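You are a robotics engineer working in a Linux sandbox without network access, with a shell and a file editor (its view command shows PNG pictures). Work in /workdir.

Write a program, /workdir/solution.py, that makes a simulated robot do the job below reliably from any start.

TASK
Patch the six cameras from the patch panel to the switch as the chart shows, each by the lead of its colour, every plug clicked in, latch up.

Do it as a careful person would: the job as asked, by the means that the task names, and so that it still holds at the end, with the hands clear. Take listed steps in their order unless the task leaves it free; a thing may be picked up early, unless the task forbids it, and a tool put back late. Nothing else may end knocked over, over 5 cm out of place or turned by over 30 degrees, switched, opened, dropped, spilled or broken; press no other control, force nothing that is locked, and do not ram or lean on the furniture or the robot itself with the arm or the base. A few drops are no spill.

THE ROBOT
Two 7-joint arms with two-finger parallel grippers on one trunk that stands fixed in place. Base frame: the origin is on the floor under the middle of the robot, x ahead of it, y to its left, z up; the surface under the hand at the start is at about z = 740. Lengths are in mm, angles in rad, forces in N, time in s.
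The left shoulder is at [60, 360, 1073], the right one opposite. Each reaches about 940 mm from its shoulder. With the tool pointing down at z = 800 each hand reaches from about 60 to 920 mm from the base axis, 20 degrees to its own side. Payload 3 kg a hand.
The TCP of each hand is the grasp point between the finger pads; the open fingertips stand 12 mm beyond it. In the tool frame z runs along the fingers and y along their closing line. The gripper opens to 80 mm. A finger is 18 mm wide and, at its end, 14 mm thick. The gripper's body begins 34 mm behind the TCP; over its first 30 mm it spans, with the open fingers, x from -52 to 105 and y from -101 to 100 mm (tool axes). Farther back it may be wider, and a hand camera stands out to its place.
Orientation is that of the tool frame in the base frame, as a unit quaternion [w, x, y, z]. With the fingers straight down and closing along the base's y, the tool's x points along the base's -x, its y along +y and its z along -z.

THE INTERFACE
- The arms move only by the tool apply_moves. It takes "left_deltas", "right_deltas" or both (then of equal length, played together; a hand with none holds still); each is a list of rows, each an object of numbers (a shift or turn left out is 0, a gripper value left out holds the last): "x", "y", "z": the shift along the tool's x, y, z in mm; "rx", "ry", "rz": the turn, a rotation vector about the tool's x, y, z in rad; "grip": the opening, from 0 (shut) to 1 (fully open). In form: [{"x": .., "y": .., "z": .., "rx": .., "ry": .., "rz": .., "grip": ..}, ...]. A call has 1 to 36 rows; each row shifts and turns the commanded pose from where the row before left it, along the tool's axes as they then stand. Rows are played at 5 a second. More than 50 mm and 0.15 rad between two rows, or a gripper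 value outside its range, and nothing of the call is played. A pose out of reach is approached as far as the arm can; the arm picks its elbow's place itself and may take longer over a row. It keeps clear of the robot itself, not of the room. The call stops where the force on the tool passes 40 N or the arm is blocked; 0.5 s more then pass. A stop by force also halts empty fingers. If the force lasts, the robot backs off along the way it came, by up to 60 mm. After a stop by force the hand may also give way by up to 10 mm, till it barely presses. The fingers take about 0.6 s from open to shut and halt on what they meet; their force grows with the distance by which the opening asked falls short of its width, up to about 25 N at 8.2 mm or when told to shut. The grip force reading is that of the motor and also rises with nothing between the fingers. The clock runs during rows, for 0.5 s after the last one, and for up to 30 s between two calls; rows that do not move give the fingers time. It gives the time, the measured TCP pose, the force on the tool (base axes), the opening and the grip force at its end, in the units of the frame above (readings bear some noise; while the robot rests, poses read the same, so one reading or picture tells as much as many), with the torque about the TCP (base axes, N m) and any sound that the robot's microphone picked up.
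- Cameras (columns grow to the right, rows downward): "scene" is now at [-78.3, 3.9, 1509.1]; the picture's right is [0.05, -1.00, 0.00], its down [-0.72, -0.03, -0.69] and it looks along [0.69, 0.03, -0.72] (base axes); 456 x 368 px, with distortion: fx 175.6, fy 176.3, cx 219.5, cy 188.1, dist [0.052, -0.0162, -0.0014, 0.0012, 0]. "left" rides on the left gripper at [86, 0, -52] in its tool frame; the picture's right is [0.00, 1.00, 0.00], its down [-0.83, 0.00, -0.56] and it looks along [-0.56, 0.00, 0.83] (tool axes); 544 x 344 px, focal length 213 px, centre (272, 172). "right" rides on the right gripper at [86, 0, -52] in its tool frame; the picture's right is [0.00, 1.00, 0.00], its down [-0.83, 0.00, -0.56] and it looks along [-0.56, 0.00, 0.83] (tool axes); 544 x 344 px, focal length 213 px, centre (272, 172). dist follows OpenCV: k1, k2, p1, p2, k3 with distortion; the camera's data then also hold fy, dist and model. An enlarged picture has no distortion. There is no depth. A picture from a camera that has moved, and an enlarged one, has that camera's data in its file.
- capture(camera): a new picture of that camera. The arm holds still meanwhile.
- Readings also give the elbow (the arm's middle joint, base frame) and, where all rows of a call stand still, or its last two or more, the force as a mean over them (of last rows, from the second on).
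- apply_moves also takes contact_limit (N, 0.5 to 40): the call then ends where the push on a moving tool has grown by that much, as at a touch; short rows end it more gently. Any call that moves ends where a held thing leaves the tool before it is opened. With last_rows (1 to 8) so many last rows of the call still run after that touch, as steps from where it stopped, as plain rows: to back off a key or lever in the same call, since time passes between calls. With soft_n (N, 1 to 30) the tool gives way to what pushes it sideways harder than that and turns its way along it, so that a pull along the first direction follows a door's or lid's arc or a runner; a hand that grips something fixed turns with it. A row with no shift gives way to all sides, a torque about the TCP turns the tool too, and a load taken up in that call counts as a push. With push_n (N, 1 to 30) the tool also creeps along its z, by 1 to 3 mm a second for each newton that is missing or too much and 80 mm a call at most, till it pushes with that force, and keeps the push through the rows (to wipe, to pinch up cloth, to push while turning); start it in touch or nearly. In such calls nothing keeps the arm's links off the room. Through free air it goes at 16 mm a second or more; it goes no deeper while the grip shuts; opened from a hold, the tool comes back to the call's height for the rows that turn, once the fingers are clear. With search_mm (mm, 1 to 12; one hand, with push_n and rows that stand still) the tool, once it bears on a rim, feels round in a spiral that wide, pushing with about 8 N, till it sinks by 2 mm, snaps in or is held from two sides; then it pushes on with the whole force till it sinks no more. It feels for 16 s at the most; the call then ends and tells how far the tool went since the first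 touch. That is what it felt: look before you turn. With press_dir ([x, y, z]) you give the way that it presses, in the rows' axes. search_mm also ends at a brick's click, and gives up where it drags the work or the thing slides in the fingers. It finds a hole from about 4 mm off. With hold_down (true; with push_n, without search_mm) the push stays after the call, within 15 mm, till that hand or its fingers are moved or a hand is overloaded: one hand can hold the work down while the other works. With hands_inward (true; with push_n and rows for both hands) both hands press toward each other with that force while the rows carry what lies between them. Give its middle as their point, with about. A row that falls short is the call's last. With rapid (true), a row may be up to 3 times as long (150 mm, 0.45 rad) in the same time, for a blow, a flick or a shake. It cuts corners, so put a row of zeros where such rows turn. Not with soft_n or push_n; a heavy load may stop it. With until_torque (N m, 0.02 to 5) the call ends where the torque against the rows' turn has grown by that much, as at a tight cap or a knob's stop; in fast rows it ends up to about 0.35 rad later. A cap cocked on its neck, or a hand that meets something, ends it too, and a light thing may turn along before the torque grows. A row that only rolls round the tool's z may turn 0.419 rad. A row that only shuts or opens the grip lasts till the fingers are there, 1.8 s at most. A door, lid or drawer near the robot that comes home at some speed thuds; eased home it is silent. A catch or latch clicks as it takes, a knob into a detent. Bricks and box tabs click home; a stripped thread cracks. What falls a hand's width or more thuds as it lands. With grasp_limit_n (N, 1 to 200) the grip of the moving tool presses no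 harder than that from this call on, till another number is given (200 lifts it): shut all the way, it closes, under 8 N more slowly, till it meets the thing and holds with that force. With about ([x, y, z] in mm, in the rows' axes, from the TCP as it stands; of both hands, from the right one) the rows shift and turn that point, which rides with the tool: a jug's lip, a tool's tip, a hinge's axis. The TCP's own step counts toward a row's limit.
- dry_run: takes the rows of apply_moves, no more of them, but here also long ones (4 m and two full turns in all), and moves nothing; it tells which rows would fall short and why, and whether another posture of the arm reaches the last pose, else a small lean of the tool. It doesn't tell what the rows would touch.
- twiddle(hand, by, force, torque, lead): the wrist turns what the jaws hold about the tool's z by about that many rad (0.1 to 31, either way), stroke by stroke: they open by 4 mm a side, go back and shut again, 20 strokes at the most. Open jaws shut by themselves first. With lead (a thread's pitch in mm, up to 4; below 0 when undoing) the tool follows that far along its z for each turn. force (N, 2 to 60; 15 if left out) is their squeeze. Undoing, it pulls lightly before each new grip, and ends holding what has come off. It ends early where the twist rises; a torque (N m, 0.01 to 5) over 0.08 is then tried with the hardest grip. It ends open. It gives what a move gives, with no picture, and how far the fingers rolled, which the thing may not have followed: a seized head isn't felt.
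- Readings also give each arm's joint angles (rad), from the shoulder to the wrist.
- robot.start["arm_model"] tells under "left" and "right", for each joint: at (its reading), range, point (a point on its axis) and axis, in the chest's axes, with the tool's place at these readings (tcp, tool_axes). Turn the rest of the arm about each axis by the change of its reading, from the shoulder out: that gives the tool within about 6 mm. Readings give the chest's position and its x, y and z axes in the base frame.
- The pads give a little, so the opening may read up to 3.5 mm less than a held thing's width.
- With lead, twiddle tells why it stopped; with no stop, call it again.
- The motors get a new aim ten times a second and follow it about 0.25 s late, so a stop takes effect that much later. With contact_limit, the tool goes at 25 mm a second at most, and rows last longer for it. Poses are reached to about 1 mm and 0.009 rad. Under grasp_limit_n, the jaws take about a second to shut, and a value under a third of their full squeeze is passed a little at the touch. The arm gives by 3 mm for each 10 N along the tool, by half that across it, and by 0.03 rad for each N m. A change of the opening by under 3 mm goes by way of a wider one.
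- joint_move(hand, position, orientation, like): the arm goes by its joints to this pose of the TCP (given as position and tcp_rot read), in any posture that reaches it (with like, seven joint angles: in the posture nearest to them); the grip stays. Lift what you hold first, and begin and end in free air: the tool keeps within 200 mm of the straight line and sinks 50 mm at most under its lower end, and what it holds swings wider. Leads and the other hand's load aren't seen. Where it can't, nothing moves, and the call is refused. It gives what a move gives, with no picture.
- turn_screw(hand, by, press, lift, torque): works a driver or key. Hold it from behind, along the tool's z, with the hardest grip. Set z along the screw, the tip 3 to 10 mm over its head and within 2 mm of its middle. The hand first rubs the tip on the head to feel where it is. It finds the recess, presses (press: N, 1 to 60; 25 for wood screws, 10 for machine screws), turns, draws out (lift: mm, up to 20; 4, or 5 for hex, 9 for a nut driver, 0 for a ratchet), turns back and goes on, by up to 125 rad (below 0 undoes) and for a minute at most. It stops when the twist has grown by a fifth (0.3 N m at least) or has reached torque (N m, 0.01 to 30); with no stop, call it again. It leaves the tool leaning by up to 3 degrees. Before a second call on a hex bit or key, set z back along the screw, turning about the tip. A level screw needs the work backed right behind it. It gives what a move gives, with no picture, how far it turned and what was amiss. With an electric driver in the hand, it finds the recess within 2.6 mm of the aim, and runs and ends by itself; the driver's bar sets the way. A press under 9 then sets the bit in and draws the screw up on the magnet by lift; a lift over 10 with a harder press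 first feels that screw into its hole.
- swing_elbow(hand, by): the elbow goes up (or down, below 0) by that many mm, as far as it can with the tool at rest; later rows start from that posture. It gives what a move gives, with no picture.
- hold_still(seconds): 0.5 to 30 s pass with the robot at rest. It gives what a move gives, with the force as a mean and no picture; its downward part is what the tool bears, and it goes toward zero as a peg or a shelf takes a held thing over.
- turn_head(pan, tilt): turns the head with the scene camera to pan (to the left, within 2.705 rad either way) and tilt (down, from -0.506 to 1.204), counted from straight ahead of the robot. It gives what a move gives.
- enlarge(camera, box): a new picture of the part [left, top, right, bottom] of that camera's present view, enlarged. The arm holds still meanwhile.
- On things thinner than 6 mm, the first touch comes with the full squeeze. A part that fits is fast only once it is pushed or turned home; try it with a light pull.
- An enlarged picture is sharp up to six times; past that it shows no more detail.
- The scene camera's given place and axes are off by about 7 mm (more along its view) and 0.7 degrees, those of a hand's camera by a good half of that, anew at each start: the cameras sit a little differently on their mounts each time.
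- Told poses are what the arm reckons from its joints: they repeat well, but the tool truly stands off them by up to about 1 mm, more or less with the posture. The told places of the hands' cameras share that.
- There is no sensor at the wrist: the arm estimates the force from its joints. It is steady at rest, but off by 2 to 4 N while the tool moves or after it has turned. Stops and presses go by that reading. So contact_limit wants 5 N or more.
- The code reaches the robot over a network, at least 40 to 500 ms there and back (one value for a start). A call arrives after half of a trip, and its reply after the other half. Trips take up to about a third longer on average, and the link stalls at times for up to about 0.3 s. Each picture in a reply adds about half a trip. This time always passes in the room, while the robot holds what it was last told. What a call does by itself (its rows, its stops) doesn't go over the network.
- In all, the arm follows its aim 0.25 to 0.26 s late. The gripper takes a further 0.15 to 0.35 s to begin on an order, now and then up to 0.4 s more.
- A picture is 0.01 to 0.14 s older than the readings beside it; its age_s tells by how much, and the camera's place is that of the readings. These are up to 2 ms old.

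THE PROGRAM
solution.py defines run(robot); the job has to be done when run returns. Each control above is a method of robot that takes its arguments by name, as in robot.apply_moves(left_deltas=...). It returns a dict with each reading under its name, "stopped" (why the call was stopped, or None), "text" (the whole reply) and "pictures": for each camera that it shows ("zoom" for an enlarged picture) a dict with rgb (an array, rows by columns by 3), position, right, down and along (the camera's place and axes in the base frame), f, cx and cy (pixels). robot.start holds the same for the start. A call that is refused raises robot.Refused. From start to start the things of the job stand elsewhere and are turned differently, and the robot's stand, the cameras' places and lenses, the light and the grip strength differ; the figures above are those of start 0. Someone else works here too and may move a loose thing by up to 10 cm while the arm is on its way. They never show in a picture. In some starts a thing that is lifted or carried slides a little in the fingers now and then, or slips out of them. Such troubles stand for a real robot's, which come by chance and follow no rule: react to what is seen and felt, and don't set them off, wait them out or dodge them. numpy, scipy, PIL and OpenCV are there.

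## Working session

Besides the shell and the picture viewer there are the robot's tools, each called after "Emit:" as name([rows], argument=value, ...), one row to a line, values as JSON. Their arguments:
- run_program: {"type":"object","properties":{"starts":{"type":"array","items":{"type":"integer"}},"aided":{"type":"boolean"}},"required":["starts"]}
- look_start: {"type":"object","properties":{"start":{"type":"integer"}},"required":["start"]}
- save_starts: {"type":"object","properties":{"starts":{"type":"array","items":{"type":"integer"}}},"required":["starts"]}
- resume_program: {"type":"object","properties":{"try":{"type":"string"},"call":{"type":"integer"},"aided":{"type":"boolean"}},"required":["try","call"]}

Start 0 reads:
t: 0.0
left_position: [576.9, 218.5, 1076.8]
left_tcp_rot: [0.0, 0.0, 1.0, 0.0]
left_wrist_force: [0.0, 0.0, 0.0]
left_torque: [0.0, 0.0, 0.0]
left_width: 79.9
left_gripper_force: 0.0
left_joint angles: [0.166, -0.038, 0.099, 2.1, 0.003, 1.08, 0.264]
left_elbow: [127.0, 340.0, 1392.1]
right_position: [576.5, -213.3, 1103.5]
right_tcp_rot: [-0.001, 0.001, 1.0, 0.0]
right_wrist_force: [0.0, 0.0, 0.0]
right_torque: [0.0, 0.0, 0.0]
right_width: 79.9
right_gripper_force: 0.1
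right_joint angles: [0.194, -0.054, 0.082, 2.049, 0.007, 1.15, 0.274]
right_elbow: [122.1, -341.0, 1393.0]
chest position: [0.1, 0.0, 1073.0]
chest axes: [[1.0, 0.0004, 0.0], [-0.0004, 1.0, 0.0], [0.0, 0.0, 1.0]]
head pan, tilt: [0.047, 0.812]
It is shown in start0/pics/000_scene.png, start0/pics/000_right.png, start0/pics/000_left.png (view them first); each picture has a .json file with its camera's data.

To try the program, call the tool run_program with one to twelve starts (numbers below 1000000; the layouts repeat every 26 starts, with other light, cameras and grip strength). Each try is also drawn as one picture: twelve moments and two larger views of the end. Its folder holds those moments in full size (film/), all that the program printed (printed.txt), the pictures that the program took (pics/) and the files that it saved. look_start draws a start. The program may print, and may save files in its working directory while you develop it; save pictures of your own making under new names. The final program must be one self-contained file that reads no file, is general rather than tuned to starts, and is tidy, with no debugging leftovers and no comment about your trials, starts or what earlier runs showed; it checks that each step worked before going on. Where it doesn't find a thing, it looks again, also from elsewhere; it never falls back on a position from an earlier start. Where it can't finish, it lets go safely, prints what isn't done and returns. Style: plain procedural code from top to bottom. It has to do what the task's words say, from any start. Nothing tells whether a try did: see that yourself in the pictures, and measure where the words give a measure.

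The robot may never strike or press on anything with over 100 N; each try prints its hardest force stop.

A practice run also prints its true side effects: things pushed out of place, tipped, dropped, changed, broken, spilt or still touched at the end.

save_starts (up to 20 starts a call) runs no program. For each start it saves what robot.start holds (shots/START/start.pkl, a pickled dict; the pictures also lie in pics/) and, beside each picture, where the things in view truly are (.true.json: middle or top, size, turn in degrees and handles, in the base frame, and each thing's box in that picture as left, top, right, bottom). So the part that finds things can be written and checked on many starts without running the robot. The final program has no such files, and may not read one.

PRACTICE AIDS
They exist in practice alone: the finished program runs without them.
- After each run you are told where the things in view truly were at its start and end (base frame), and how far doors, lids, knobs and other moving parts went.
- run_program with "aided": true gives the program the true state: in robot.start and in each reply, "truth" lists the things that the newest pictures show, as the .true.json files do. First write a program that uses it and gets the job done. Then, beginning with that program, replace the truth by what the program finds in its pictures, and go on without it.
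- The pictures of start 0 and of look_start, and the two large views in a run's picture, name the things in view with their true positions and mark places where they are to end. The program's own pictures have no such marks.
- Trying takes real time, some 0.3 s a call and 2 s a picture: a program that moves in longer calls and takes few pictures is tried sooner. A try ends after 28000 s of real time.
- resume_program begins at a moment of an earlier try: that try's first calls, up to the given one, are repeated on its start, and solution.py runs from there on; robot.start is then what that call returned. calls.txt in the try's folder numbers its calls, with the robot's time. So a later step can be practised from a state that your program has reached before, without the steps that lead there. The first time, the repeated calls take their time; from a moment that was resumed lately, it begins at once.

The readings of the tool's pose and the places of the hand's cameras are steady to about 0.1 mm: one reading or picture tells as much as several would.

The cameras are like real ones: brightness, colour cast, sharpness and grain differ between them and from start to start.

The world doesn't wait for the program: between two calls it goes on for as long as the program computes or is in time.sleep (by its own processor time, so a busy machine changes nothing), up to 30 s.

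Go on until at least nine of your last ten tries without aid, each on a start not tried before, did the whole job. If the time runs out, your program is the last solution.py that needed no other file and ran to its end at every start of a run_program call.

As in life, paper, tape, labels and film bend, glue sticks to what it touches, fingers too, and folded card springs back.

```bash
cd /workdir; ls -laR . | head -50; cat start0/pics/*.json; nproc; free -g
```

```text
.:
total 16
drwxr-xr-x  4 agent agent 4096 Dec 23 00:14 .
drwxr-xr-x 22 root  root  4096 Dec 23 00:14 ..
drwxr-xr-x  2 agent agent 4096 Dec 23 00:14 pics
drwxr-xr-x  3 agent agent 4096 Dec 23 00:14 start0

./pics:
total 8
drwxr-xr-x 2 agent agent 4096 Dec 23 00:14 .
drwxr-xr-x 4 agent agent 4096 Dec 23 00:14 ..

./start0:
total 12
drwxr-xr-x 3 agent agent 4096 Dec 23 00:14 .
drwxr-xr-x 4 agent agent 4096 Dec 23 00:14 ..
drwxr-xr-x 2 agent agent 4096 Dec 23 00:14 pics

./start0/pics:
total 724
drwxr-xr-x 2 agent agent   4096 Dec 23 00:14 .
drwxr-xr-x 3 agent agent   4096 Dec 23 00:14 ..
-rw-r--r-- 1 agent agent    193 Jan  1  1970 000_left.json
-rw-r--r-- 1 agent agent 256704 Jan  1  1970 000_left.png
-rw-r--r-- 1 agent agent    195 Jan  1  1970 000_right.json
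-rw-r--r-- 1 agent agent 254559 Jan  1  1970 000_right.png
-rw-r--r-- 1 agent agent    271 Jan  1  1970 000_scene.json
-rw-r--r-- 1 agent agent 201017 Jan  1  1970 000_scene.png
{"position": [490.2, 217.6, 1128.5], "right": [-0.0001, 1.0, 0.001], "down": [0.8268, -0.0004, 0.5625], "along": [0.5625, 0.0009, -0.8268], "f": 212.8, "cx": 272.0, "cy": 172.0, "age_s": 0.046}{"position": [491.6, -213.5, 1156.0], "right": [0.0019, 1.0, 0.0011], "down": [0.8282, -0.0022, 0.5605], "along": [0.5605, -0.0001, -0.8282], "f": 212.8, "cx": 272.0, "cy": 172.0, "age_s": 0.036}{"position": [-78.3, 3.9, 1509.1], "right": [0.0467, -0.9989, 0.0], "down": [-0.724, -0.0338, -0.6889], "along": [0.6882, 0.0321, -0.7248], "f": 175.6, "cx": 219.5, "cy": 188.1, "fy": 176.3, "dist": [0.052, -0.0162, -0.0014, 0.0012, 0], "model": "radial", "age_s": 0.028}2
               total        used        free      shared  buff/cache   available
Mem:               3           0           3           0           0           3
Swap:              0           0           0
```

View /workdir/start0/pics/000_scene.png

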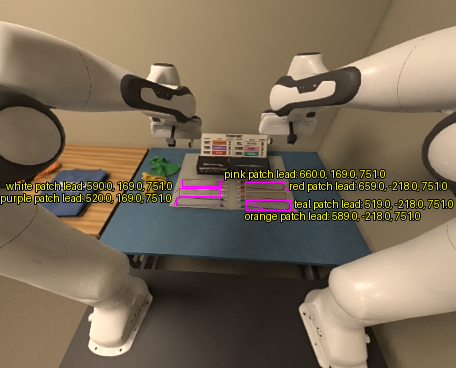

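View /workdir/start0/pics/000_right.png

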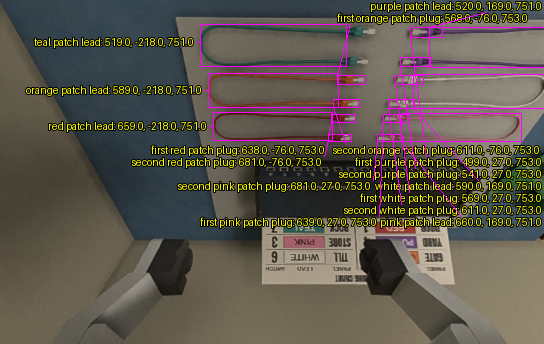

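View /workdir/start0/pics/000_left.png

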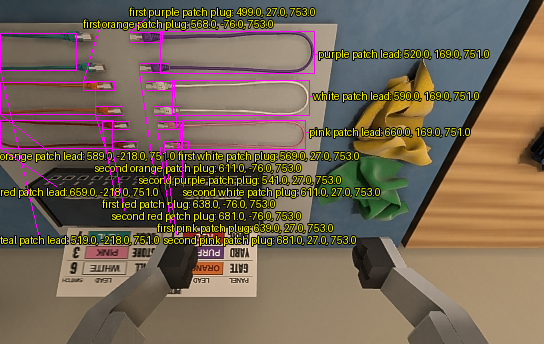

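Emit:
save_starts(starts=[0,1,2,3,4,5,6,7,8,9,10,11,12])

```text
shots/0: start.pkl, pics/000_scene.true.json, pics/000_right.true.json, pics/000_left.true.json
shots/1: start.pkl, pics/000_scene.true.json, pics/000_right.true.json, pics/000_left.true.json
shots/2: start.pkl, pics/000_scene.true.json, pics/000_right.true.json, pics/000_left.true.json
shots/3: start.pkl, pics/000_scene.true.json, pics/000_right.true.json, pics/000_left.true.json
shots/4: start.pkl, pics/000_scene.true.json, pics/000_right.true.json, pics/000_left.true.json
shots/5: start.pkl, pics/000_scene.true.json, pics/000_right.true.json, pics/000_left.true.json
shots/6: start.pkl, pics/000_scene.true.json, pics/000_right.true.json, pics/000_left.true.json
shots/7: start.pkl, pics/000_scene.true.json, pics/000_right.true.json, pics/000_left.true.json
shots/8: start.pkl, pics/000_scene.true.json, pics/000_right.true.json, pics/000_left.true.json
shots/9: start.pkl, pics/000_scene.true.json, pics/000_right.true.json, pics/000_left.true.json
shots/10: start.pkl, pics/000_scene.true.json, pics/000_right.true.json, pics/000_left.true.json
shots/11: start.pkl, pics/000_scene.true.json, pics/000_right.true.json, pics/000_left.true.json
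shots/12: start.pkl, pics/000_scene.true.json, pics/000_right.true.json, pics/000_left.true.json
```

Emit:
look_start(start=1)

```text
t: 0.0
left_position: [575.3, 304.5, 1091.7]
left_tcp_rot: [0.0, 0.0, 1.0, 0.0]
left_wrist_force: [0.0, 0.0, 0.0]
left_torque: [0.0, 0.0, 0.0]
left_width: 80.0
left_gripper_force: 0.1
left_joint angles: [0.049, -0.103, 0.056, 2.135, 0.007, 1.108, 0.101]
left_elbow: [108.9, 352.9, 1396.0]
right_position: [647.4, -135.2, 1018.0]
right_tcp_rot: [-0.001, -0.001, 1.0, -0.001]
right_wrist_force: [0.0, 0.0, 0.0]
right_torque: [0.0, 0.0, 0.0]
right_width: 80.0
right_gripper_force: 0.1
right_joint angles: [0.281, 0.291, 0.093, 1.822, -0.033, 1.031, 0.386]
right_elbow: [220.8, -305.9, 1352.1]
chest position: [0.0, 0.3, 1073.1]
chest axes: [[1.0, 0.0, 0.0], [0.0, 1.0, 0.0], [0.0, 0.0, 1.0]]
head pan, tilt: [0.073, 0.771]
pictures: runs/002_start1/pics/000_scene.png, runs/002_start1/pics/000_right.png, runs/002_start1/pics/000_left.png
```

```bash
cd /workdir; ls shots/0/pics; for c in scene right; do echo; python3 -c "
import json
d=json.load(open('shots/0/pics/000_$c.true.json'))
print(type(d))
if isinstance(d,dict):
    for k,v in d.items():
        if isinstance(v,list):
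            print(k)
            for x in v: print('   ',x)
        else: print(k,v)
else:
    for x in d: print(x)
"; done; python3 -c "
import pickle
d=pickle.load(open('shots/0/start.pkl','rb'))
for k,v in d.items():
    if k!='pictures': print(k,v)
    else:
        for c,p in v.items(): print(c,{a:(b if a!='rgb' else b.shape) for a,b in p.items()})
"; python3 -V; pip list 2>/dev/null; fc-list | head
```

```text
000_left.json
000_left.png
000_left.true.json
000_right.json
000_right.png
000_right.true.json
000_scene.json
000_scene.png
000_scene.true.json

<class 'dict'>
time_s 0.0
things
    {'name': 'orange patch lead', 'centre': [589.0, -218.0, 751.0], 'corners': [[568.0, -97.0, 753.0], [573.0, -324.0, 750.0], [605.0, -324.0, 750.0], [610.0, -98.0, 753.0]], 'top_z': 753.0, 'box': [245, 191, 287, 200]}
    {'name': 'first orange patch plug', 'centre': [568.0, -76.0, 753.0], 'size': [13.0, 10.0, 45.0], 'yaw': 0.0, 'tilt': 90, 'foot_top_z': [748.0, 758.0]}
    {'name': 'second orange patch plug', 'centre': [611.0, -76.0, 753.0], 'size': [13.0, 10.0, 45.0], 'yaw': 0.0, 'tilt': 90, 'foot_top_z': [748.0, 758.0]}
    {'name': 'purple patch lead', 'centre': [520.0, 169.0, 751.0], 'corners': [[503.0, 275.0, 750.0], [499.0, 49.0, 753.0], [541.0, 49.0, 753.0], [537.0, 276.0, 750.0]], 'top_z': 753.0, 'box': [176, 197, 219, 205]}
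    {'name': 'first purple patch plug', 'centre': [499.0, 27.0, 753.0], 'size': [13.0, 10.0, 45.0], 'yaw': 180.0, 'tilt': 90, 'foot_top_z': [748.0, 758.0]}
    {'name': 'second purple patch plug', 'centre': [541.0, 27.0, 753.0], 'size': [13.0, 10.0, 45.0], 'yaw': 180.0, 'tilt': 90, 'foot_top_z': [748.0, 758.0]}
    {'name': 'red patch lead', 'centre': [659.0, -218.0, 751.0], 'corners': [[638.0, -98.0, 753.0], [642.0, -324.0, 750.0], [675.0, -324.0, 750.0], [680.0, -98.0, 753.0]], 'top_z': 753.0, 'box': [245, 182, 285, 191]}
    {'name': 'first red patch plug', 'centre': [638.0, -76.0, 753.0], 'size': [13.0, 10.0, 45.0], 'yaw': 0.0, 'tilt': 90, 'foot_top_z': [748.0, 758.0]}
    {'name': 'second red patch plug', 'centre': [681.0, -76.0, 753.0], 'size': [13.0, 10.0, 45.0], 'yaw': 0.0, 'tilt': 90, 'foot_top_z': [748.0, 758.0]}
    {'name': 'white patch lead', 'centre': [590.0, 169.0, 751.0], 'corners': [[574.0, 274.0, 750.0], [569.0, 49.0, 753.0], [611.0, 48.0, 753.0], [607.0, 275.0, 750.0]], 'top_z': 753.0, 'box': [179, 188, 220, 196]}
    {'name': 'first white patch plug', 'centre': [569.0, 27.0, 753.0], 'size': [13.0, 10.0, 45.0], 'yaw': 180.0, 'tilt': 90, 'foot_top_z': [748.0, 758.0]}
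    {'name': 'second white patch plug', 'centre': [611.0, 27.0, 753.0], 'size': [13.0, 10.0, 45.0], 'yaw': 180.0, 'tilt': 90, 'foot_top_z': [748.0, 758.0]}
    {'name': 'pink patch lead', 'centre': [660.0, 169.0, 751.0], 'corners': [[644.0, 275.0, 750.0], [639.0, 48.0, 753.0], [681.0, 48.0, 753.0], [677.0, 275.0, 750.0]], 'top_z': 753.0, 'box': [182, 179, 220, 186]}
    {'name': 'first pink patch plug', 'centre': [639.0, 27.0, 753.0], 'size': [13.0, 10.0, 45.0], 'yaw': 180.0, 'tilt': 90, 'foot_top_z': [748.0, 758.0]}
    {'name': 'second pink patch plug', 'centre': [681.0, 27.0, 753.0], 'size': [13.0, 10.0, 45.0], 'yaw': 180.0, 'tilt': 90, 'foot_top_z': [748.0, 758.0]}
    {'name': 'teal patch lead', 'centre': [519.0, -218.0, 751.0], 'corners': [[498.0, -97.0, 753.0], [502.0, -324.0, 750.0], [535.0, -324.0, 750.0], [540.0, -97.0, 753.0]], 'top_z': 753.0, 'box': [246, 200, 290, 210]}

<class 'dict'>
time_s 0.0
things
    {'name': 'orange patch lead', 'centre': [589.0, -218.0, 751.0], 'corners': [[568.0, -97.0, 753.0], [573.0, -324.0, 750.0], [605.0, -324.0, 750.0], [610.0, -98.0, 753.0]], 'top_z': 753.0, 'box': [208, 73, 338, 107]}
    {'name': 'first orange patch plug', 'centre': [568.0, -76.0, 753.0], 'size': [13.0, 10.0, 45.0], 'yaw': 0.0, 'tilt': 90, 'foot_top_z': [748.0, 758.0], 'box': [337, 75, 364, 84]}
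    {'name': 'second orange patch plug', 'centre': [611.0, -76.0, 753.0], 'size': [13.0, 10.0, 45.0], 'yaw': 0.0, 'tilt': 90, 'foot_top_z': [748.0, 758.0], 'box': [333, 99, 359, 107]}
    {'name': 'purple patch lead', 'centre': [520.0, 169.0, 751.0], 'corners': [[503.0, 275.0, 750.0], [499.0, 49.0, 753.0], [541.0, 49.0, 753.0], [537.0, 276.0, 750.0]], 'top_z': 753.0, 'box': [429, 27, 544, 67]}
    {'name': 'first purple patch plug', 'centre': [499.0, 27.0, 753.0], 'size': [13.0, 10.0, 45.0], 'yaw': 180.0, 'tilt': 90, 'foot_top_z': [748.0, 758.0], 'box': [410, 27, 442, 37]}
    {'name': 'second purple patch plug', 'centre': [541.0, 27.0, 753.0], 'size': [13.0, 10.0, 45.0], 'yaw': 180.0, 'tilt': 90, 'foot_top_z': [748.0, 758.0], 'box': [400, 57, 430, 66]}
    {'name': 'red patch lead', 'centre': [659.0, -218.0, 751.0], 'corners': [[638.0, -98.0, 753.0], [642.0, -324.0, 750.0], [675.0, -324.0, 750.0], [680.0, -98.0, 753.0]], 'top_z': 753.0, 'box': [213, 112, 332, 140]}
    {'name': 'first red patch plug', 'centre': [638.0, -76.0, 753.0], 'size': [13.0, 10.0, 45.0], 'yaw': 0.0, 'tilt': 90, 'foot_top_z': [748.0, 758.0], 'box': [331, 114, 355, 122]}
    {'name': 'second red patch plug', 'centre': [681.0, -76.0, 753.0], 'size': [13.0, 10.0, 45.0], 'yaw': 0.0, 'tilt': 90, 'foot_top_z': [748.0, 758.0], 'box': [328, 134, 351, 141]}
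    {'name': 'white patch lead', 'centre': [590.0, 169.0, 751.0], 'corners': [[574.0, 274.0, 750.0], [569.0, 49.0, 753.0], [611.0, 48.0, 753.0], [607.0, 275.0, 750.0]], 'top_z': 753.0, 'box': [413, 74, 544, 108]}
    {'name': 'first white patch plug', 'centre': [569.0, 27.0, 753.0], 'size': [13.0, 10.0, 45.0], 'yaw': 180.0, 'tilt': 90, 'foot_top_z': [748.0, 758.0], 'box': [395, 75, 423, 84]}
    {'name': 'second white patch plug', 'centre': [611.0, 27.0, 753.0], 'size': [13.0, 10.0, 45.0], 'yaw': 180.0, 'tilt': 90, 'foot_top_z': [748.0, 758.0], 'box': [388, 99, 414, 108]}
    {'name': 'pink patch lead', 'centre': [660.0, 169.0, 751.0], 'corners': [[644.0, 275.0, 750.0], [639.0, 48.0, 753.0], [681.0, 48.0, 753.0], [677.0, 275.0, 750.0]], 'top_z': 753.0, 'box': [401, 113, 521, 141]}
    {'name': 'first pink patch plug', 'centre': [639.0, 27.0, 753.0], 'size': [13.0, 10.0, 45.0], 'yaw': 180.0, 'tilt': 90, 'foot_top_z': [748.0, 758.0], 'box': [383, 114, 408, 122]}
    {'name': 'second pink patch plug', 'centre': [681.0, 27.0, 753.0], 'size': [13.0, 10.0, 45.0], 'yaw': 180.0, 'tilt': 90, 'foot_top_z': [748.0, 758.0], 'box': [377, 134, 401, 141]}
    {'name': 'teal patch lead', 'centre': [519.0, -218.0, 751.0], 'corners': [[498.0, -97.0, 753.0], [502.0, -324.0, 750.0], [535.0, -324.0, 750.0], [540.0, -97.0, 753.0]], 'top_z': 753.0, 'box': [200, 24, 346, 66]}
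stopped None
text t: 0.0
left_position: [576.9, 218.5, 1076.8]
left_tcp_rot: [0.0, 0.0, 1.0, 0.0]
left_wrist_force: [0.0, 0.0, 0.0]
left_torque: [0.0, 0.0, 0.0]
left_width: 79.9
left_gripper_force: 0.0
left_joint angles: [0.166, -0.038, 0.099, 2.1, 0.003, 1.08, 0.264]
left_elbow: [127.0, 340.0, 1392.1]
right_position: [576.5, -213.3, 1103.5]
right_tcp_rot: [-0.001, 0.001, 1.0, 0.0]
right_wrist_force: [0.0, 0.0, 0.0]
right_torque: [0.0, 0.0, 0.0]
right_width: 79.9
right_gripper_force: 0.1
right_joint angles: [0.194, -0.054, 0.082, 2.049, 0.007, 1.15, 0.274]
right_elbow: [122.1, -341.0, 1393.0]
chest position: [0.1, 0.0, 1073.0]
chest axes: [[1.0, 0.0004, 0.0], [-0.0004, 1.0, 0.0], [0.0, 0.0, 1.0]]
head pan, tilt: [0.047, 0.812]
t 0.0
left_position [576.9, 218.5, 1076.8]
left_tcp_rot [0.0, 0.0, 1.0, 0.0]
left_wrist_force [0.0, 0.0, 0.0]
left_torque [0.0, 0.0, 0.0]
left_width 79.9
left_gripper_force 0.0
left_joint angles [0.166, -0.038, 0.099, 2.1, 0.003, 1.08, 0.264]
left_elbow [127.0, 340.0, 1392.1]
right_position [576.5, -213.3, 1103.5]
right_tcp_rot [-0.001, 0.001, 1.0, 0.0]
right_wrist_force [0.0, 0.0, 0.0]
right_torque [0.0, 0.0, 0.0]
right_width 79.9
right_gripper_force 0.1
right_joint angles [0.194, -0.054, 0.082, 2.049, 0.007, 1.15, 0.274]
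right_elbow [122.1, -341.0, 1393.0]
chest position [0.1, 0.0, 1073.0]
chest axes [[1.0, 0.0004, 0.0], [-0.0004, 1.0, 0.0], [0.0, 0.0, 1.0]]
head pan, tilt [0.047, 0.812]
scene {'position': array([ -78.3,    3.9, 1509.1]), 'right': array([ 0.0467, -0.9989,  0.    ]), 'down': array([-0.724 , -0.0338, -0.6889]), 'along': array([ 0.6882,  0.0321, -0.7248]), 'f': 175.6, 'cx': 219.5, 'cy': 188.1, 'fy': 176.3, 'dist': array([ 0.052 , -0.0162, -0.0014,  0.0012,  0.    ]), 'model': 'radial', 'age_s': 0.028, 'rgb': (368, 456, 3)}
right {'position': array([ 491.6, -213.5, 1156. ]), 'right': array([0.0019, 1.    , 0.0011]), 'down': array([ 0.8282, -0.0022,  0.5605]), 'along': array([ 5.605e-01, -1.000e-04, -8.282e-01]), 'f': 212.8, 'cx': 272.0, 'cy': 172.0, 'age_s': 0.036, 'rgb': (344, 544, 3)}
left {'position': array([ 490.2,  217.6, 1128.5]), 'right': array([-1.e-04,  1.e+00,  1.e-03]), 'down': array([ 8.268e-01, -4.000e-04,  5.625e-01]), 'along': array([ 0.5625,  0.0009, -0.8268]), 'f': 212.8, 'cx': 272.0, 'cy': 172.0, 'age_s': 0.046, 'rgb': (344, 544, 3)}
arm_model {'left': {'at': [0.1665, -0.0384, 0.09948, 2.09963, 0.00436, 1.08001, 0.26407], 'range': [[-2.86234, 2.86234], [-1.72788, 1.72788], [-2.86234, 2.86234], [0.10472, 3.03687], [-2.86234, 2.86234], [-0.57596, 3.12414], [-3.64774, 2.07694]], 'point': [[60.0, 360.0, 0.0], [60.0, 360.0, 0.0], [48.0, 362.0, 315.8], [127.6, 340.3, 318.9], [492.0, 241.5, 210.8], [492.0, 241.5, 210.8], [576.9, 218.5, 103.8]], 'axis': [[0.0, 0.0, -1.0], [0.1658, 0.9862, 0.0], [0.0379, -0.0064, -0.9993], [0.2628, 0.9648, 0.0038], [-0.8515, 0.2301, 0.4712], [0.2609, 0.9654, 0.0], [-0.0002, 0.0, 1.0]], 'slides': [False, False, False, False, False, False, False], 'tcp': [577.0, 218.5, 3.8], 'tool_axes': [[-1.0, -0.0001, -0.0002], [-0.0001, 1.0, 0.0],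 [0.0002, 0.0, -1.0]]}, 'right': {'at': [0.19321, -0.0548, 0.08133, 2.04814, 0.00611, 1.15035, 0.27384], 'range': [[-2.86234, 2.86234], [-1.72788, 1.72788], [-2.86234, 2.86234], [0.10472, 3.03687], [-2.86234, 2.86234], [-0.57596, 3.12414], [-3.64774, 2.07694]], 'point': [[60.0, -360.0, 0.0], [60.0, -360.0, 0.0], [43.0, -363.3, 315.5], [122.3, -341.0, 320.0], [492.1, -237.3, 237.7], [492.1, -237.3, 237.7], [576.6, -213.6, 130.5]], 'axis': [[0.0, 0.0, 1.0], [-0.1919, 0.9814, 0.0], [-0.0537, -0.0105, 0.9985], [-0.2709, 0.9626, -0.0044], [0.8783, 0.2453, -0.4103], [-0.2685, 0.9633, 0.0012], [-0.0026, 0.0005, -1.0]], 'slides': [False, False, False, False, False, False, False], 'tcp': [576.3, -213.6, 30.5], 'tool_axes': [[-1.0, 0.0021, 0.0026], [0.0021, 1.0, 0.0005], [-0.0026, 0.0005, -1.0]]}}
Python 3.13.15bash: fc-list: command not found
```

View /workdir/runs/002_start1/pics/000_right.png

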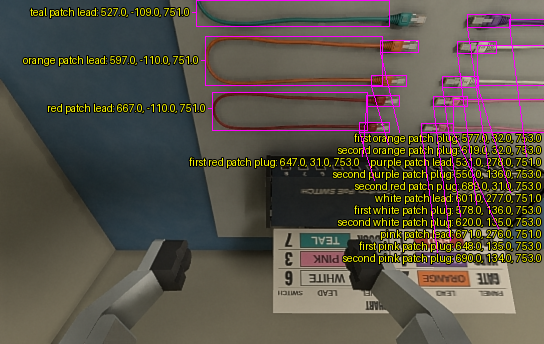

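Emit:
save_starts(starts=[13,14,15,16,17,18,19,20,21,22,23,24,25])

```text
shots/13: start.pkl, pics/000_scene.true.json, pics/000_right.true.json, pics/000_left.true.json
shots/14: start.pkl, pics/000_scene.true.json, pics/000_right.true.json, pics/000_left.true.json
shots/15: start.pkl, pics/000_scene.true.json, pics/000_right.true.json, pics/000_left.true.json
shots/16: start.pkl, pics/000_scene.true.json, pics/000_right.true.json, pics/000_left.true.json
shots/17: start.pkl, pics/000_scene.true.json, pics/000_right.true.json, pics/000_left.true.json
shots/18: start.pkl, pics/000_scene.true.json, pics/000_right.true.json, pics/000_left.true.json
shots/19: start.pkl, pics/000_scene.true.json, pics/000_right.true.json, pics/000_left.true.json
shots/20: start.pkl, pics/000_scene.true.json, pics/000_right.true.json, pics/000_left.true.json
shots/21: start.pkl, pics/000_scene.true.json, pics/000_right.true.json, pics/000_left.true.json
shots/22: start.pkl, pics/000_scene.true.json, pics/000_right.true.json, pics/000_left.true.json
shots/23: start.pkl, pics/000_scene.true.json, pics/000_right.true.json, pics/000_left.true.json
shots/24: start.pkl, pics/000_scene.true.json, pics/000_right.true.json, pics/000_left.true.json
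shots/25: start.pkl, pics/000_scene.true.json, pics/000_right.true.json, pics/000_left.true.json
```

```bash
cd /workdir; python3 -c "
import numpy, scipy, PIL, cv2
print(numpy.__version__, scipy.__version__, PIL.__version__, cv2.__version__)
import json,pickle
for s in range(26):
    names={}
    for c in ['scene','left','right']:
        for x in json.load(open(f'shots/{s}/pics/000_{c}.true.json'))['things']:
            names[x['name']]=x
    d=pickle.load(open(f'shots/{s}/start.pkl','rb'))
    print(s, d['left_position'], d['right_position'], d['chest position'],[ (n.split()[1],x['centre'],x['yaw']) for n,x in names.items() if n.startswith('first')], [n for n in names if 'patch' not in n])
"
python3 -c "
import cv2, numpy as np, pickle
ims=[]
for s in range(12):
    d=pickle.load(open(f'/workdir/shots/{s}/start.pkl','rb'))
    ims.append(d['pictures']['scene']['rgb'][:,:,::-1])
cv2.imwrite('/workdir/pics/m1.png',np.vstack([np.hstack(ims[i*4:i*4+4]) for i in range(3)]))
ims=[]
for s in range(12):
    d=pickle.load(open(f'/workdir/shots/{s}/start.pkl','rb'))
    ims.append(d['pictures']['right']['rgb'][::-1,::-1,::-1])
cv2.imwrite('/workdir/pics/m2.png',np.vstack([np.hstack(ims[i*3:i*3+3]) for i in range(4)]))
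"; python3 -c "import matplotlib" ; python3 -c "import sklearn"; python3 -c "import torch"; which gcc g++ cc; find / -name "*.ttf" -o -name "*.otf" 2>/dev/null | head
```

```text
2.3.5 1.16.1 12.3.0 4.12.0
0 [576.9, 218.5, 1076.8] [576.5, -213.3, 1103.5] [0.1, 0.0, 1073.0] [('orange', [568.0, -76.0, 753.0], 0.0), ('purple', [499.0, 27.0, 753.0], 180.0), ('red', [638.0, -76.0, 753.0], 0.0), ('white', [569.0, 27.0, 753.0], 180.0), ('pink', [639.0, 27.0, 753.0], 180.0)] []
1 [575.3, 304.5, 1091.7] [647.4, -135.2, 1018.0] [0.0, 0.3, 1073.1] [('orange', [577.0, 32.0, 753.0], -1.0), ('purple', [508.0, 136.0, 753.0], 179.0), ('red', [647.0, 31.0, 753.0], -1.0), ('white', [578.0, 136.0, 753.0], 179.0), ('pink', [648.0, 135.0, 753.0], 179.0)] []
2 [497.0, 228.8, 1032.4] [533.8, -232.3, 1027.9] [0.0, 0.1, 1073.1] [('orange', [579.0, -36.0, 753.0], 2.0), ('purple', [505.0, 64.0, 753.0], -178.0), ('red', [649.0, -34.0, 753.0], 2.0), ('white', [575.0, 67.0, 753.0], -178.0), ('pink', [645.0, 70.0, 753.0], -178.0)] []
3 [527.3, 134.1, 1033.6] [555.0, -376.3, 1114.2] [0.0, -0.1, 1073.1] [('orange', [583.0, -174.0, 753.0], -1.0), ('purple', [515.0, -70.0, 753.0], 179.0), ('red', [653.0, -175.0, 753.0], -1.0), ('white', [585.0, -71.0, 753.0], 179.0), ('pink', [655.0, -72.0, 753.0], 179.0)] []
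4 [481.1, 204.9, 1063.6] [537.8, -279.1, 1023.3] [-0.0, -0.1, 1072.9] [('orange', [627.0, -83.0, 753.0], 1.0), ('purple', [555.0, 19.0, 753.0], -179.0), ('red', [697.0, -82.0, 753.0], 1.0), ('white', [625.0, 20.0, 753.0], -179.0), ('pink', [695.0, 21.0, 753.0], -179.0)] []
5 [577.1, 250.6, 1117.2] [631.1, -204.5, 1062.7] [0.0, 0.1, 1072.9] [('orange', [626.0, 20.0, 753.0], -3.0), ('purple', [561.0, 126.0, 753.0], 177.0), ('red', [696.0, 17.0, 753.0], -3.0), ('white', [631.0, 123.0, 753.0], 177.0), ('pink', [701.0, 120.0, 753.0], 177.0)] []
6 [623.3, 246.0, 1102.8] [532.3, -260.1, 1038.1] [-0.0, -0.0, 1073.0] [('orange', [590.0, -29.0, 753.0], -1.0), ('purple', [522.0, 75.0, 753.0], 179.0), ('red', [660.0, -30.0, 753.0], -1.0), ('white', [592.0, 74.0, 753.0], 179.0), ('pink', [662.0, 73.0, 753.0], 179.0)] []
7 [488.7, 179.0, 1023.8] [447.7, -308.2, 1115.1] [-0.0, 0.0, 1073.0] [('orange', [582.0, -140.0, 753.0], 0.0), ('purple', [511.0, -37.0, 753.0], -180.0), ('red', [652.0, -140.0, 753.0], 0.0), ('white', [581.0, -37.0, 753.0], -180.0), ('pink', [651.0, -36.0, 753.0], -180.0)] []
8 [541.6, 186.7, 1031.1] [565.2, -280.0, 1105.4] [0.2, 0.0, 1072.9] [('orange', [623.0, -85.0, 753.0], 2.0), ('purple', [549.0, 15.0, 753.0], -178.0), ('red', [693.0, -83.0, 753.0], 2.0), ('white', [619.0, 18.0, 753.0], -178.0), ('pink', [689.0, 21.0, 753.0], -178.0)] []
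9 [611.9, 110.8, 1082.7] [501.6, -386.8, 1104.7] [0.0, -0.1, 1073.0] [('orange', [573.0, -187.0, 753.0], -1.0), ('purple', [504.0, -83.0, 753.0], 179.0), ('red', [643.0, -188.0, 753.0], -1.0), ('white', [574.0, -84.0, 753.0], 179.0), ('pink', [644.0, -85.0, 753.0], 179.0)] []
10 [602.6, 174.6, 1084.5] [421.6, -325.9, 1057.4] [-0.1, 0.0, 1073.1] [('orange', [579.0, -174.0, 753.0], -2.0), ('purple', [513.0, -68.0, 753.0], 178.0), ('red', [649.0, -176.0, 753.0], -2.0), ('white', [583.0, -70.0, 753.0], 178.0), ('pink', [653.0, -73.0, 753.0], 178.0)] []
11 [535.1, 264.5, 1099.8] [634.4, -290.3, 1092.4] [-0.0, 0.2, 1073.1] [('orange', [579.0, -37.0, 753.0], -1.0), ('purple', [511.0, 68.0, 753.0], 179.0), ('red', [649.0, -39.0, 753.0], -1.0), ('white', [581.0, 66.0, 753.0], 179.0), ('pink', [651.0, 65.0, 753.0], 179.0)] []
12 [489.0, 167.4, 1071.5] [512.5, -304.1, 1068.6] [0.0, 0.1, 1073.0] [('orange', [590.0, -71.0, 753.0], -1.0), ('purple', [521.0, 34.0, 753.0], 179.0), ('red', [660.0, -72.0, 753.0], -1.0), ('white', [591.0, 33.0, 753.0], 179.0), ('pink', [661.0, 32.0, 753.0], 179.0)] []
13 [650.4, 152.5, 1088.3] [471.5, -293.8, 1083.4] [0.0, 0.1, 1073.0] [('orange', [622.0, -129.0, 753.0], 1.0), ('purple', [550.0, -26.0, 753.0], -179.0), ('red', [692.0, -128.0, 753.0], 1.0), ('white', [620.0, -26.0, 753.0], -179.0), ('pink', [690.0, -25.0, 753.0], -179.0)] []
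14 [563.3, 153.6, 1119.3] [490.4, -294.9, 1037.8] [0.0, -0.1, 1073.2] [('orange', [584.0, -121.0, 753.0], -2.0), ('purple', [518.0, -16.0, 753.0], 178.0), ('red', [654.0, -124.0, 753.0], -2.0), ('white', [588.0, -18.0, 753.0], 178.0), ('pink', [658.0, -20.0, 753.0], 178.0)] []
15 [483.0, 46.9, 1021.8] [452.5, -329.1, 1073.4] [-0.1, 0.2, 1073.0] [('orange', [577.0, -181.0, 753.0], 1.0), ('purple', [505.0, -79.0, 753.0], -179.0), ('red', [647.0, -180.0, 753.0], 1.0), ('white', [575.0, -78.0, 753.0], -179.0), ('pink', [645.0, -76.0, 753.0], -179.0)] []
16 [627.9, 262.2, 1040.7] [504.9, -177.0, 1069.4] [-0.0, -0.0, 1073.1] [('orange', [620.0, -28.0, 753.0], -1.0), ('purple', [552.0, 77.0, 753.0], 179.0), ('red', [690.0, -29.0, 753.0], -1.0), ('white', [622.0, 75.0, 753.0], 179.0), ('pink', [692.0, 74.0, 753.0], 179.0)] []
17 [560.0, 182.5, 1103.4] [564.6, -234.2, 1085.3] [0.0, 0.0, 1073.1] [('orange', [593.0, -85.0, 753.0], 1.0), ('purple', [521.0, 17.0, 753.0], -179.0), ('red', [663.0, -84.0, 753.0], 1.0), ('white', [591.0, 18.0, 753.0], -179.0), ('pink', [661.0, 19.0, 753.0], -179.0)] []
18 [605.2, 165.4, 1071.7] [508.4, -283.0, 1091.6] [-0.1, 0.0, 1073.1] [('orange', [577.0, -72.0, 753.0], -2.0), ('purple', [511.0, 33.0, 753.0], 178.0), ('red', [647.0, -75.0, 753.0], -2.0), ('white', [581.0, 31.0, 753.0], 178.0), ('pink', [650.0, 29.0, 753.0], 178.0)] []
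19 [534.5, 187.8, 1092.0] [609.8, -257.6, 1095.3] [0.0, 0.2, 1073.0] [('orange', [620.0, -35.0, 753.0], -1.0), ('purple', [552.0, 70.0, 753.0], 179.0), ('red', [690.0, -36.0, 753.0], -1.0), ('white', [622.0, 69.0, 753.0], 179.0), ('pink', [692.0, 67.0, 753.0], 179.0)] []
20 [635.0, 167.8, 1112.8] [452.5, -273.5, 1047.2] [-0.1, 0.1, 1073.0] [('orange', [569.0, -81.0, 753.0], -2.0), ('purple', [503.0, 25.0, 753.0], 178.0), ('red', [639.0, -84.0, 753.0], -2.0), ('white', [573.0, 22.0, 753.0], 178.0), ('pink', [643.0, 19.0, 753.0], 178.0)] []
21 [562.9, 114.2, 1117.5] [485.2, -361.9, 1029.3] [-0.1, 0.0, 1073.0] [('orange', [572.0, -185.0, 753.0], 1.0), ('purple', [500.0, -83.0, 753.0], -179.0), ('red', [642.0, -184.0, 753.0], 1.0), ('white', [570.0, -81.0, 753.0], -179.0), ('pink', [640.0, -80.0, 753.0], -179.0)] []
22 [572.6, 246.9, 1043.2] [616.3, -272.8, 1048.2] [-0.0, -0.1, 1072.8] [('orange', [569.0, -77.0, 753.0], -1.0), ('purple', [501.0, 28.0, 753.0], 179.0), ('red', [639.0, -78.0, 753.0], -1.0), ('white', [571.0, 26.0, 753.0], 179.0), ('pink', [641.0, 25.0, 753.0], 179.0)] []
23 [526.5, 293.8, 1095.8] [561.9, -270.9, 1068.8] [0.0, 0.1, 1073.0] [('orange', [581.0, -33.0, 753.0], 1.0), ('purple', [509.0, 69.0, 753.0], -179.0), ('red', [651.0, -31.0, 753.0], 1.0), ('white', [579.0, 71.0, 753.0], -179.0), ('pink', [649.0, 72.0, 753.0], -179.0)] []
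24 [504.4, 175.2, 1082.5] [468.8, -271.8, 1082.4] [-0.1, -0.1, 1073.0] [('orange', [575.0, -126.0, 753.0], -2.0), ('purple', [509.0, -20.0, 753.0], 178.0), ('red', [645.0, -128.0, 753.0], -2.0), ('white', [579.0, -22.0, 753.0], 178.0), ('pink', [648.0, -25.0, 753.0], 178.0)] []
25 [600.4, 226.8, 1075.9] [547.9, -309.8, 1041.4] [-0.1, -0.0, 1073.0] [('orange', [570.0, -70.0, 753.0], -1.0), ('purple', [502.0, 35.0, 753.0], 179.0), ('red', [640.0, -71.0, 753.0], -1.0), ('white', [572.0, 34.0, 753.0], 179.0), ('pink', [642.0, 32.0, 753.0], 179.0)] []
  File "<string>", line 1, in <module>
    import matplotlib
ModuleNotFoundError: No module named 'matplotlib'
Traceback (most recent call last):
  File "<string>", line 1, in <module>
    import sklearn
ModuleNotFoundError: No module named 'sklearn'
Traceback (most recent call last):
  File "<string>", line 1, in <module>
    import torch
ModuleNotFoundError: No module named 'torch'
which: no gcc in (/usr/local/sbin:/usr/local/bin:/usr/sbin:/usr/bin:/sbin:/bin)
which: no g++ in (/usr/local/sbin:/usr/local/bin:/usr/sbin:/usr/bin:/sbin:/bin)
which: no cc in (/usr/local/sbin:/usr/local/bin:/usr/sbin:/usr/bin:/sbin:/bin)
```

View /workdir/pics/m1.png

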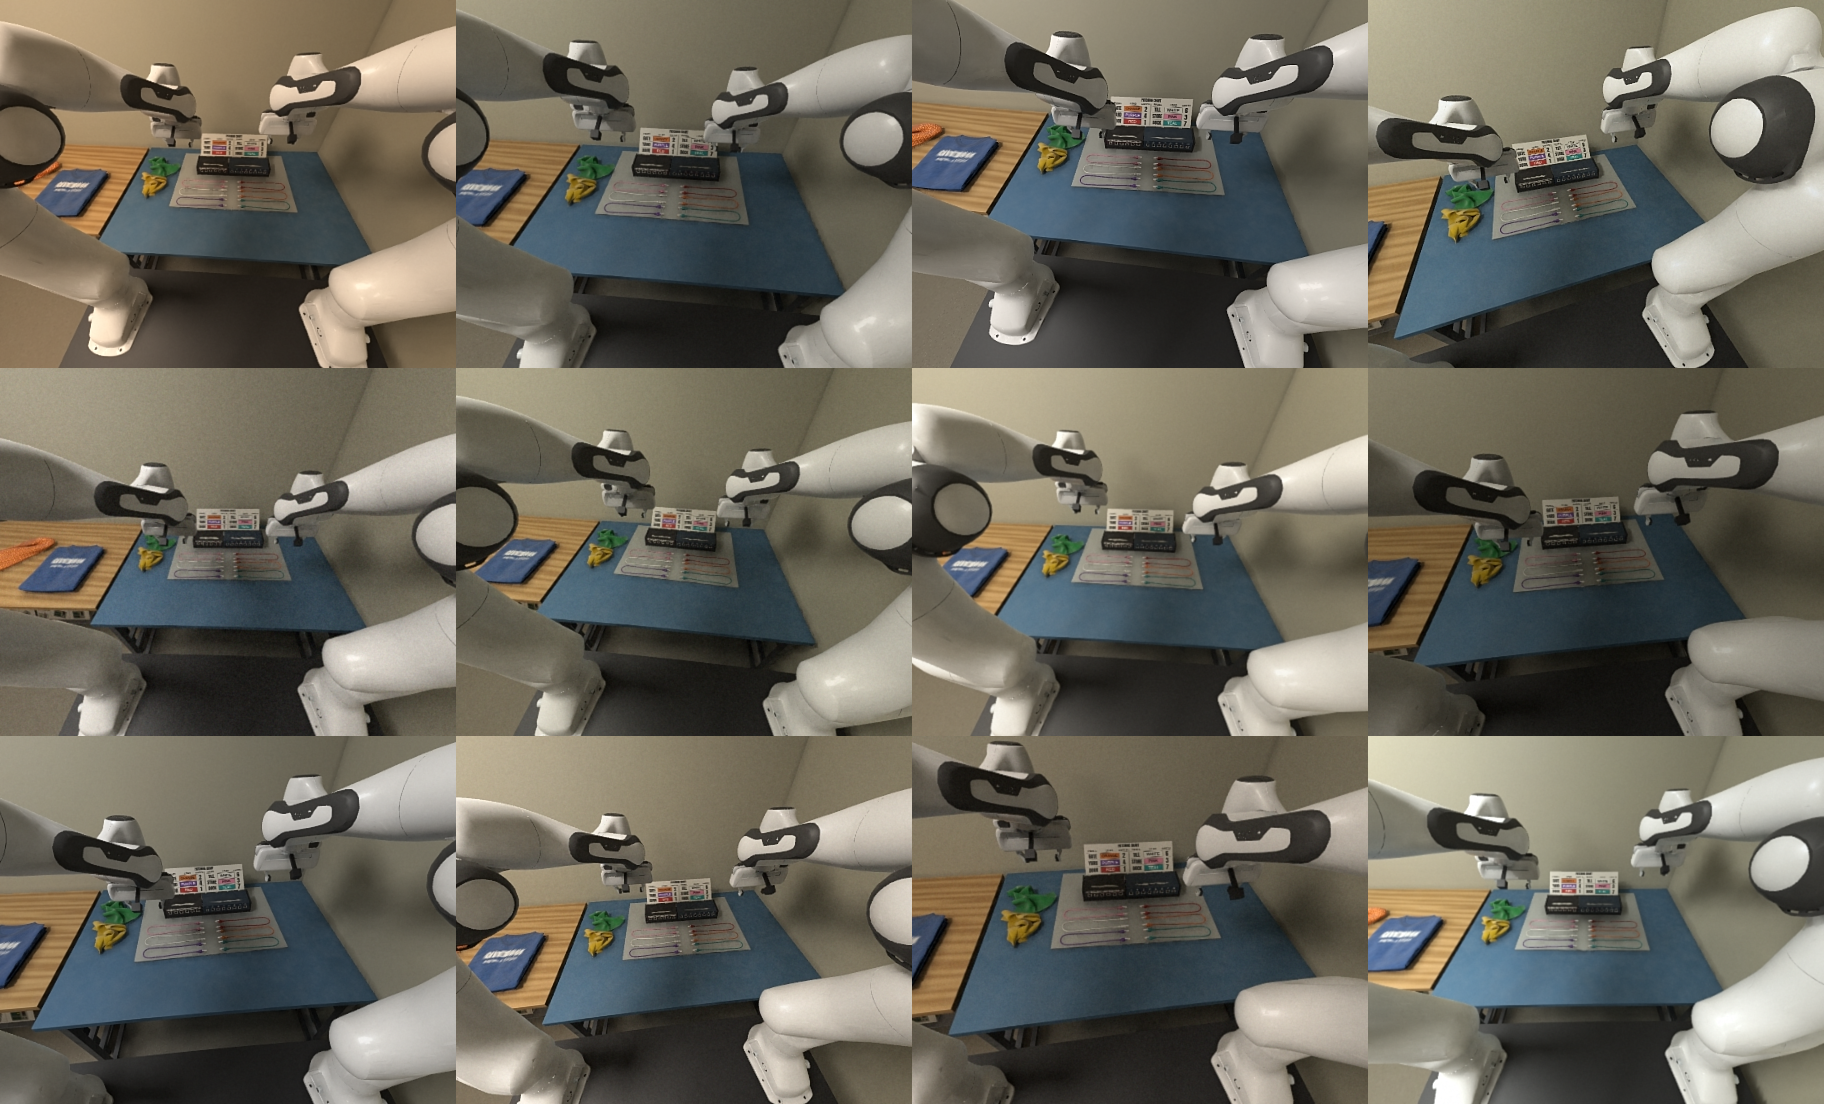

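View /workdir/pics/m2.png

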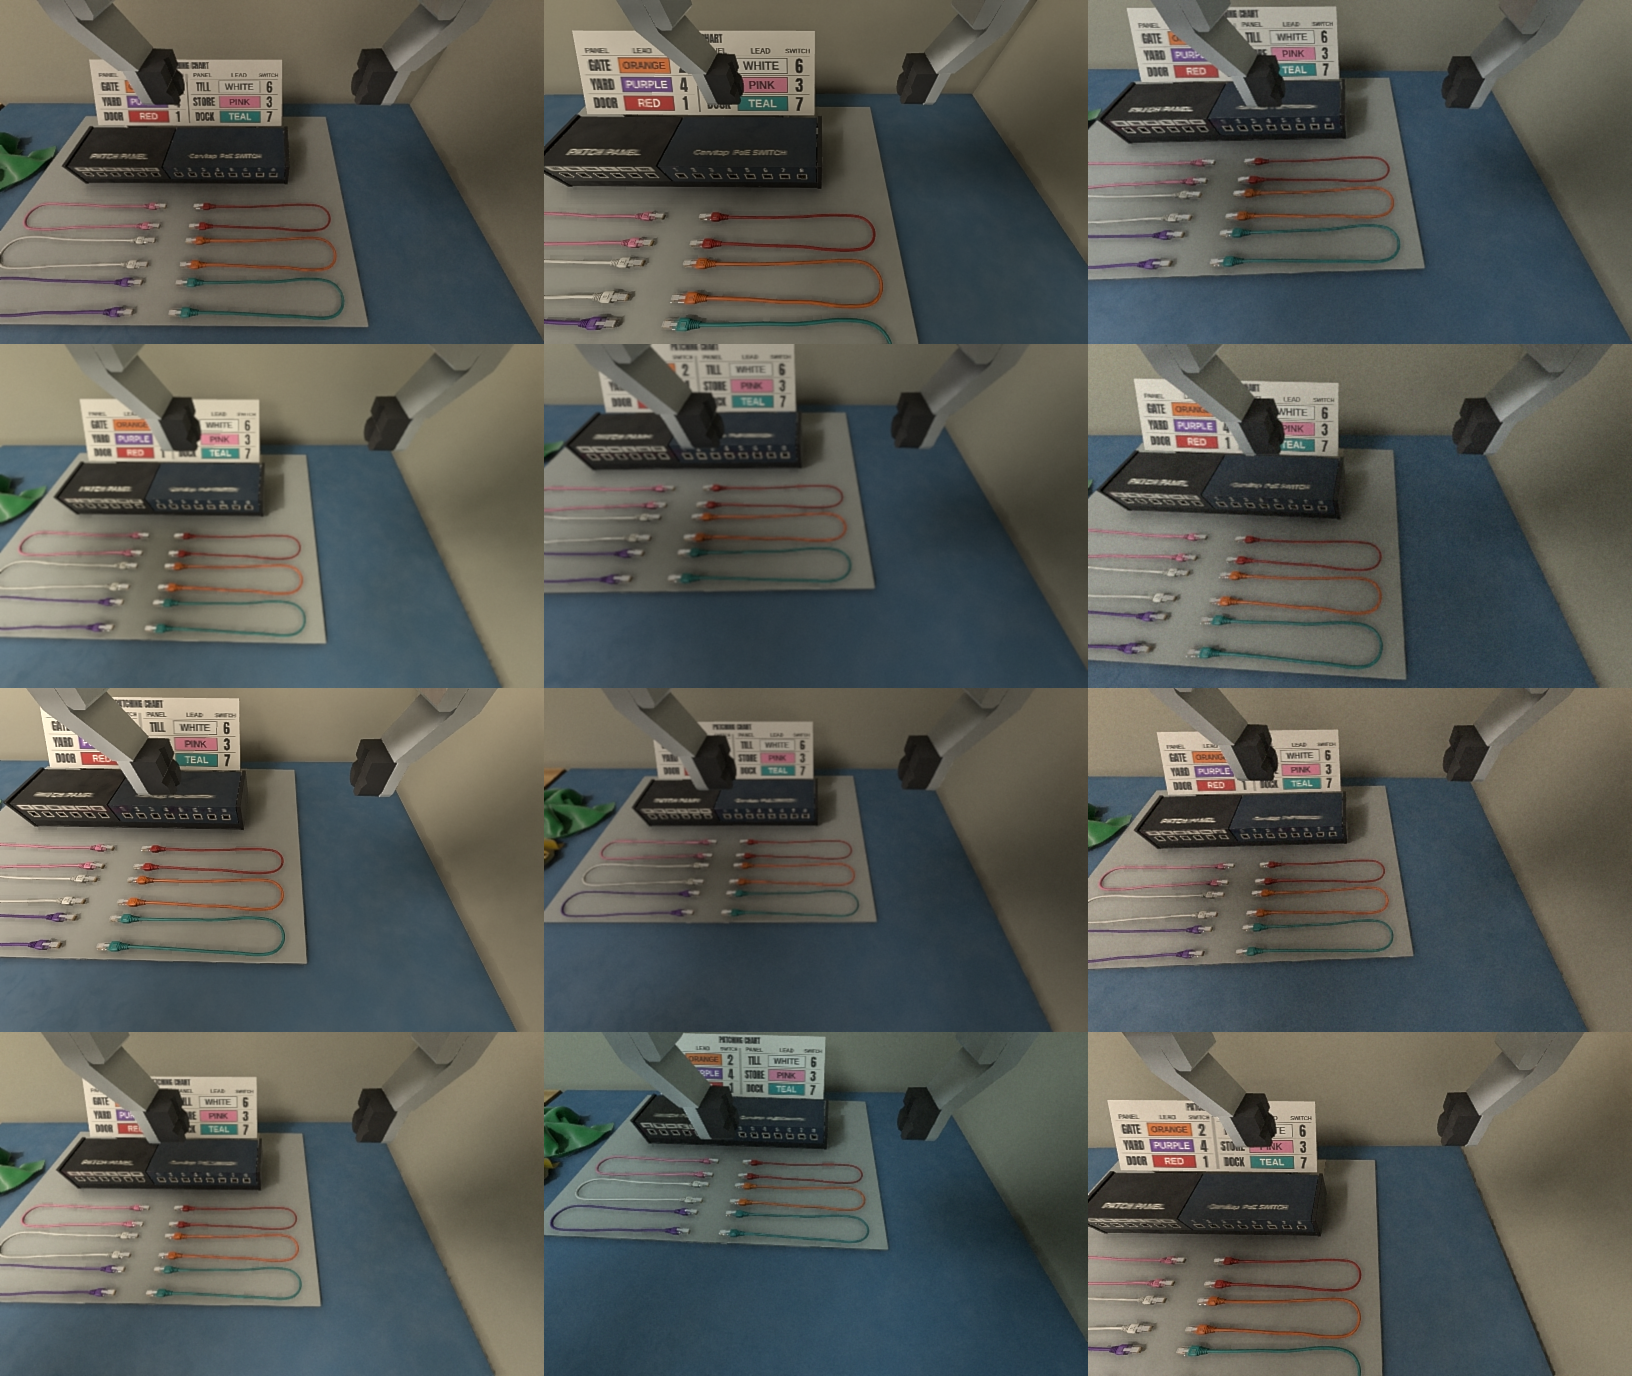

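```bash
mkdir -p /workdir/dev; cd /workdir; cat > dev/base.py <<'EOF'
import numpy as np, cv2, pickle, time
from scipy.spatial.transform import Rotation as Rot

S = {}

def note(r):
    S['r'] = r
    return r

def pose(hand):
    r = S['r']
    q = r[hand + '_tcp_rot']
    return np.array(r[hand + '_position'], float), Rot.from_quat([q[1], q[2], q[3], q[0]]).as_matrix()

DOWN = np.array([[-1., 0, 0], [0, 1, 0], [0, 0, -1]])

def ori(yaw=0., pitch=0.):
    """yaw about z (deg); pitch>0 points the fingers forward"""
    return Rot.from_euler('z', yaw, degrees=True).as_matrix() @ Rot.from_euler('y', -pitch, degrees=True).as_matrix() @ DOWN

def rows_to(p0, R0, p1, R1, step=40., rstep=0.14, n=None):
    rv = Rot.from_matrix(R0.T @ R1).as_rotvec()
    if n is None:
        n = max(1, int(np.ceil(np.linalg.norm(p1 - p0) / step)), int(np.ceil(np.linalg.norm(rv) / rstep)))
    rows = []
    R = R0
    for i in range(n):
        d = R.T @ (p1 - p0) / n
        rows.append(dict(x=d[0], y=d[1], z=d[2], rx=rv[0] / n, ry=rv[1] / n, rz=rv[2] / n))
        R = R @ Rot.from_rotvec(rv / n).as_matrix()
    return [{k: float(v) for k, v in r.items()} for r in rows]

def go(robot, hand, p, R=None, grip=None, step=40., **kw):
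    p0, R0 = pose(hand)
    if R is None: R = R0
    rows = rows_to(p0, R0, np.array(p, float), R, step)
    if grip is not None: rows[0]['grip'] = grip
    for i in range(0, len(rows), 36):
        r = note(robot.apply_moves(**{hand + '_deltas': rows[i:i + 36]}, **kw))
        if r['stopped']:
            print('stopped', r['stopped']); break
    return r

def keep(name, r):
    pickle.dump(r, open(name + '.pkl', 'wb'))
EOF
cat dev/base.py > solution.py; cat >> solution.py <<'EOF'

def run(robot):
    note(robot.start)
    print(robot.start.get('truth'))
    r = go(robot, 'left', [450, 350, 1080], ori())
    print(r['text']); print(r.keys(), r['pictures'].keys())
    r = go(robot, 'right', [740, -25, 960], ori(0, 25))
    r = robot.capture(camera='right'); keep('a', r); print(r['text'])
    r = robot.enlarge(camera='right', box=[136, 86, 408, 258]); keep('a1', r); print(r['text'])
    print({k:(v if k!='rgb' else v.shape) for k,v in r['pictures']['zoom'].items()})
    r = robot.enlarge(camera='right', box=[0, 0, 544, 344]); keep('a2', r)
    print({k:(v if k!='rgb' else v.shape) for k,v in r['pictures']['zoom'].items()})
    for i, y in enumerate([70, -100]):
        r = go(robot, 'right', [740, y, 860], ori(0, 30))
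        r = robot.capture(camera='right'); keep('b%d' % i, r)
        r = robot.enlarge(camera='right', box=[72, 40, 472, 300]); keep('b%dz' % i, r)
    r = go(robot, 'right', [611, -76, 790], ori(90, 0))
    print(r['text'])
    r = robot.capture(camera='right'); keep('c', r)
    r = robot.enlarge(camera='right', box=[212, 150, 332, 270]); keep('cz', r)
    print({k:(v if k!='rgb' else v.shape) for k,v in r['pictures']['zoom'].items()})
    r = go(robot, 'right', [560, -76, 830], ori(0, 30))
    r = robot.capture(camera='right'); keep('d', r)
    r = robot.enlarge(camera='right', box=[152, 60, 392, 220]); keep('dz', r)
    print(r.get('truth'))
EOF
```

```text
(no output)
```

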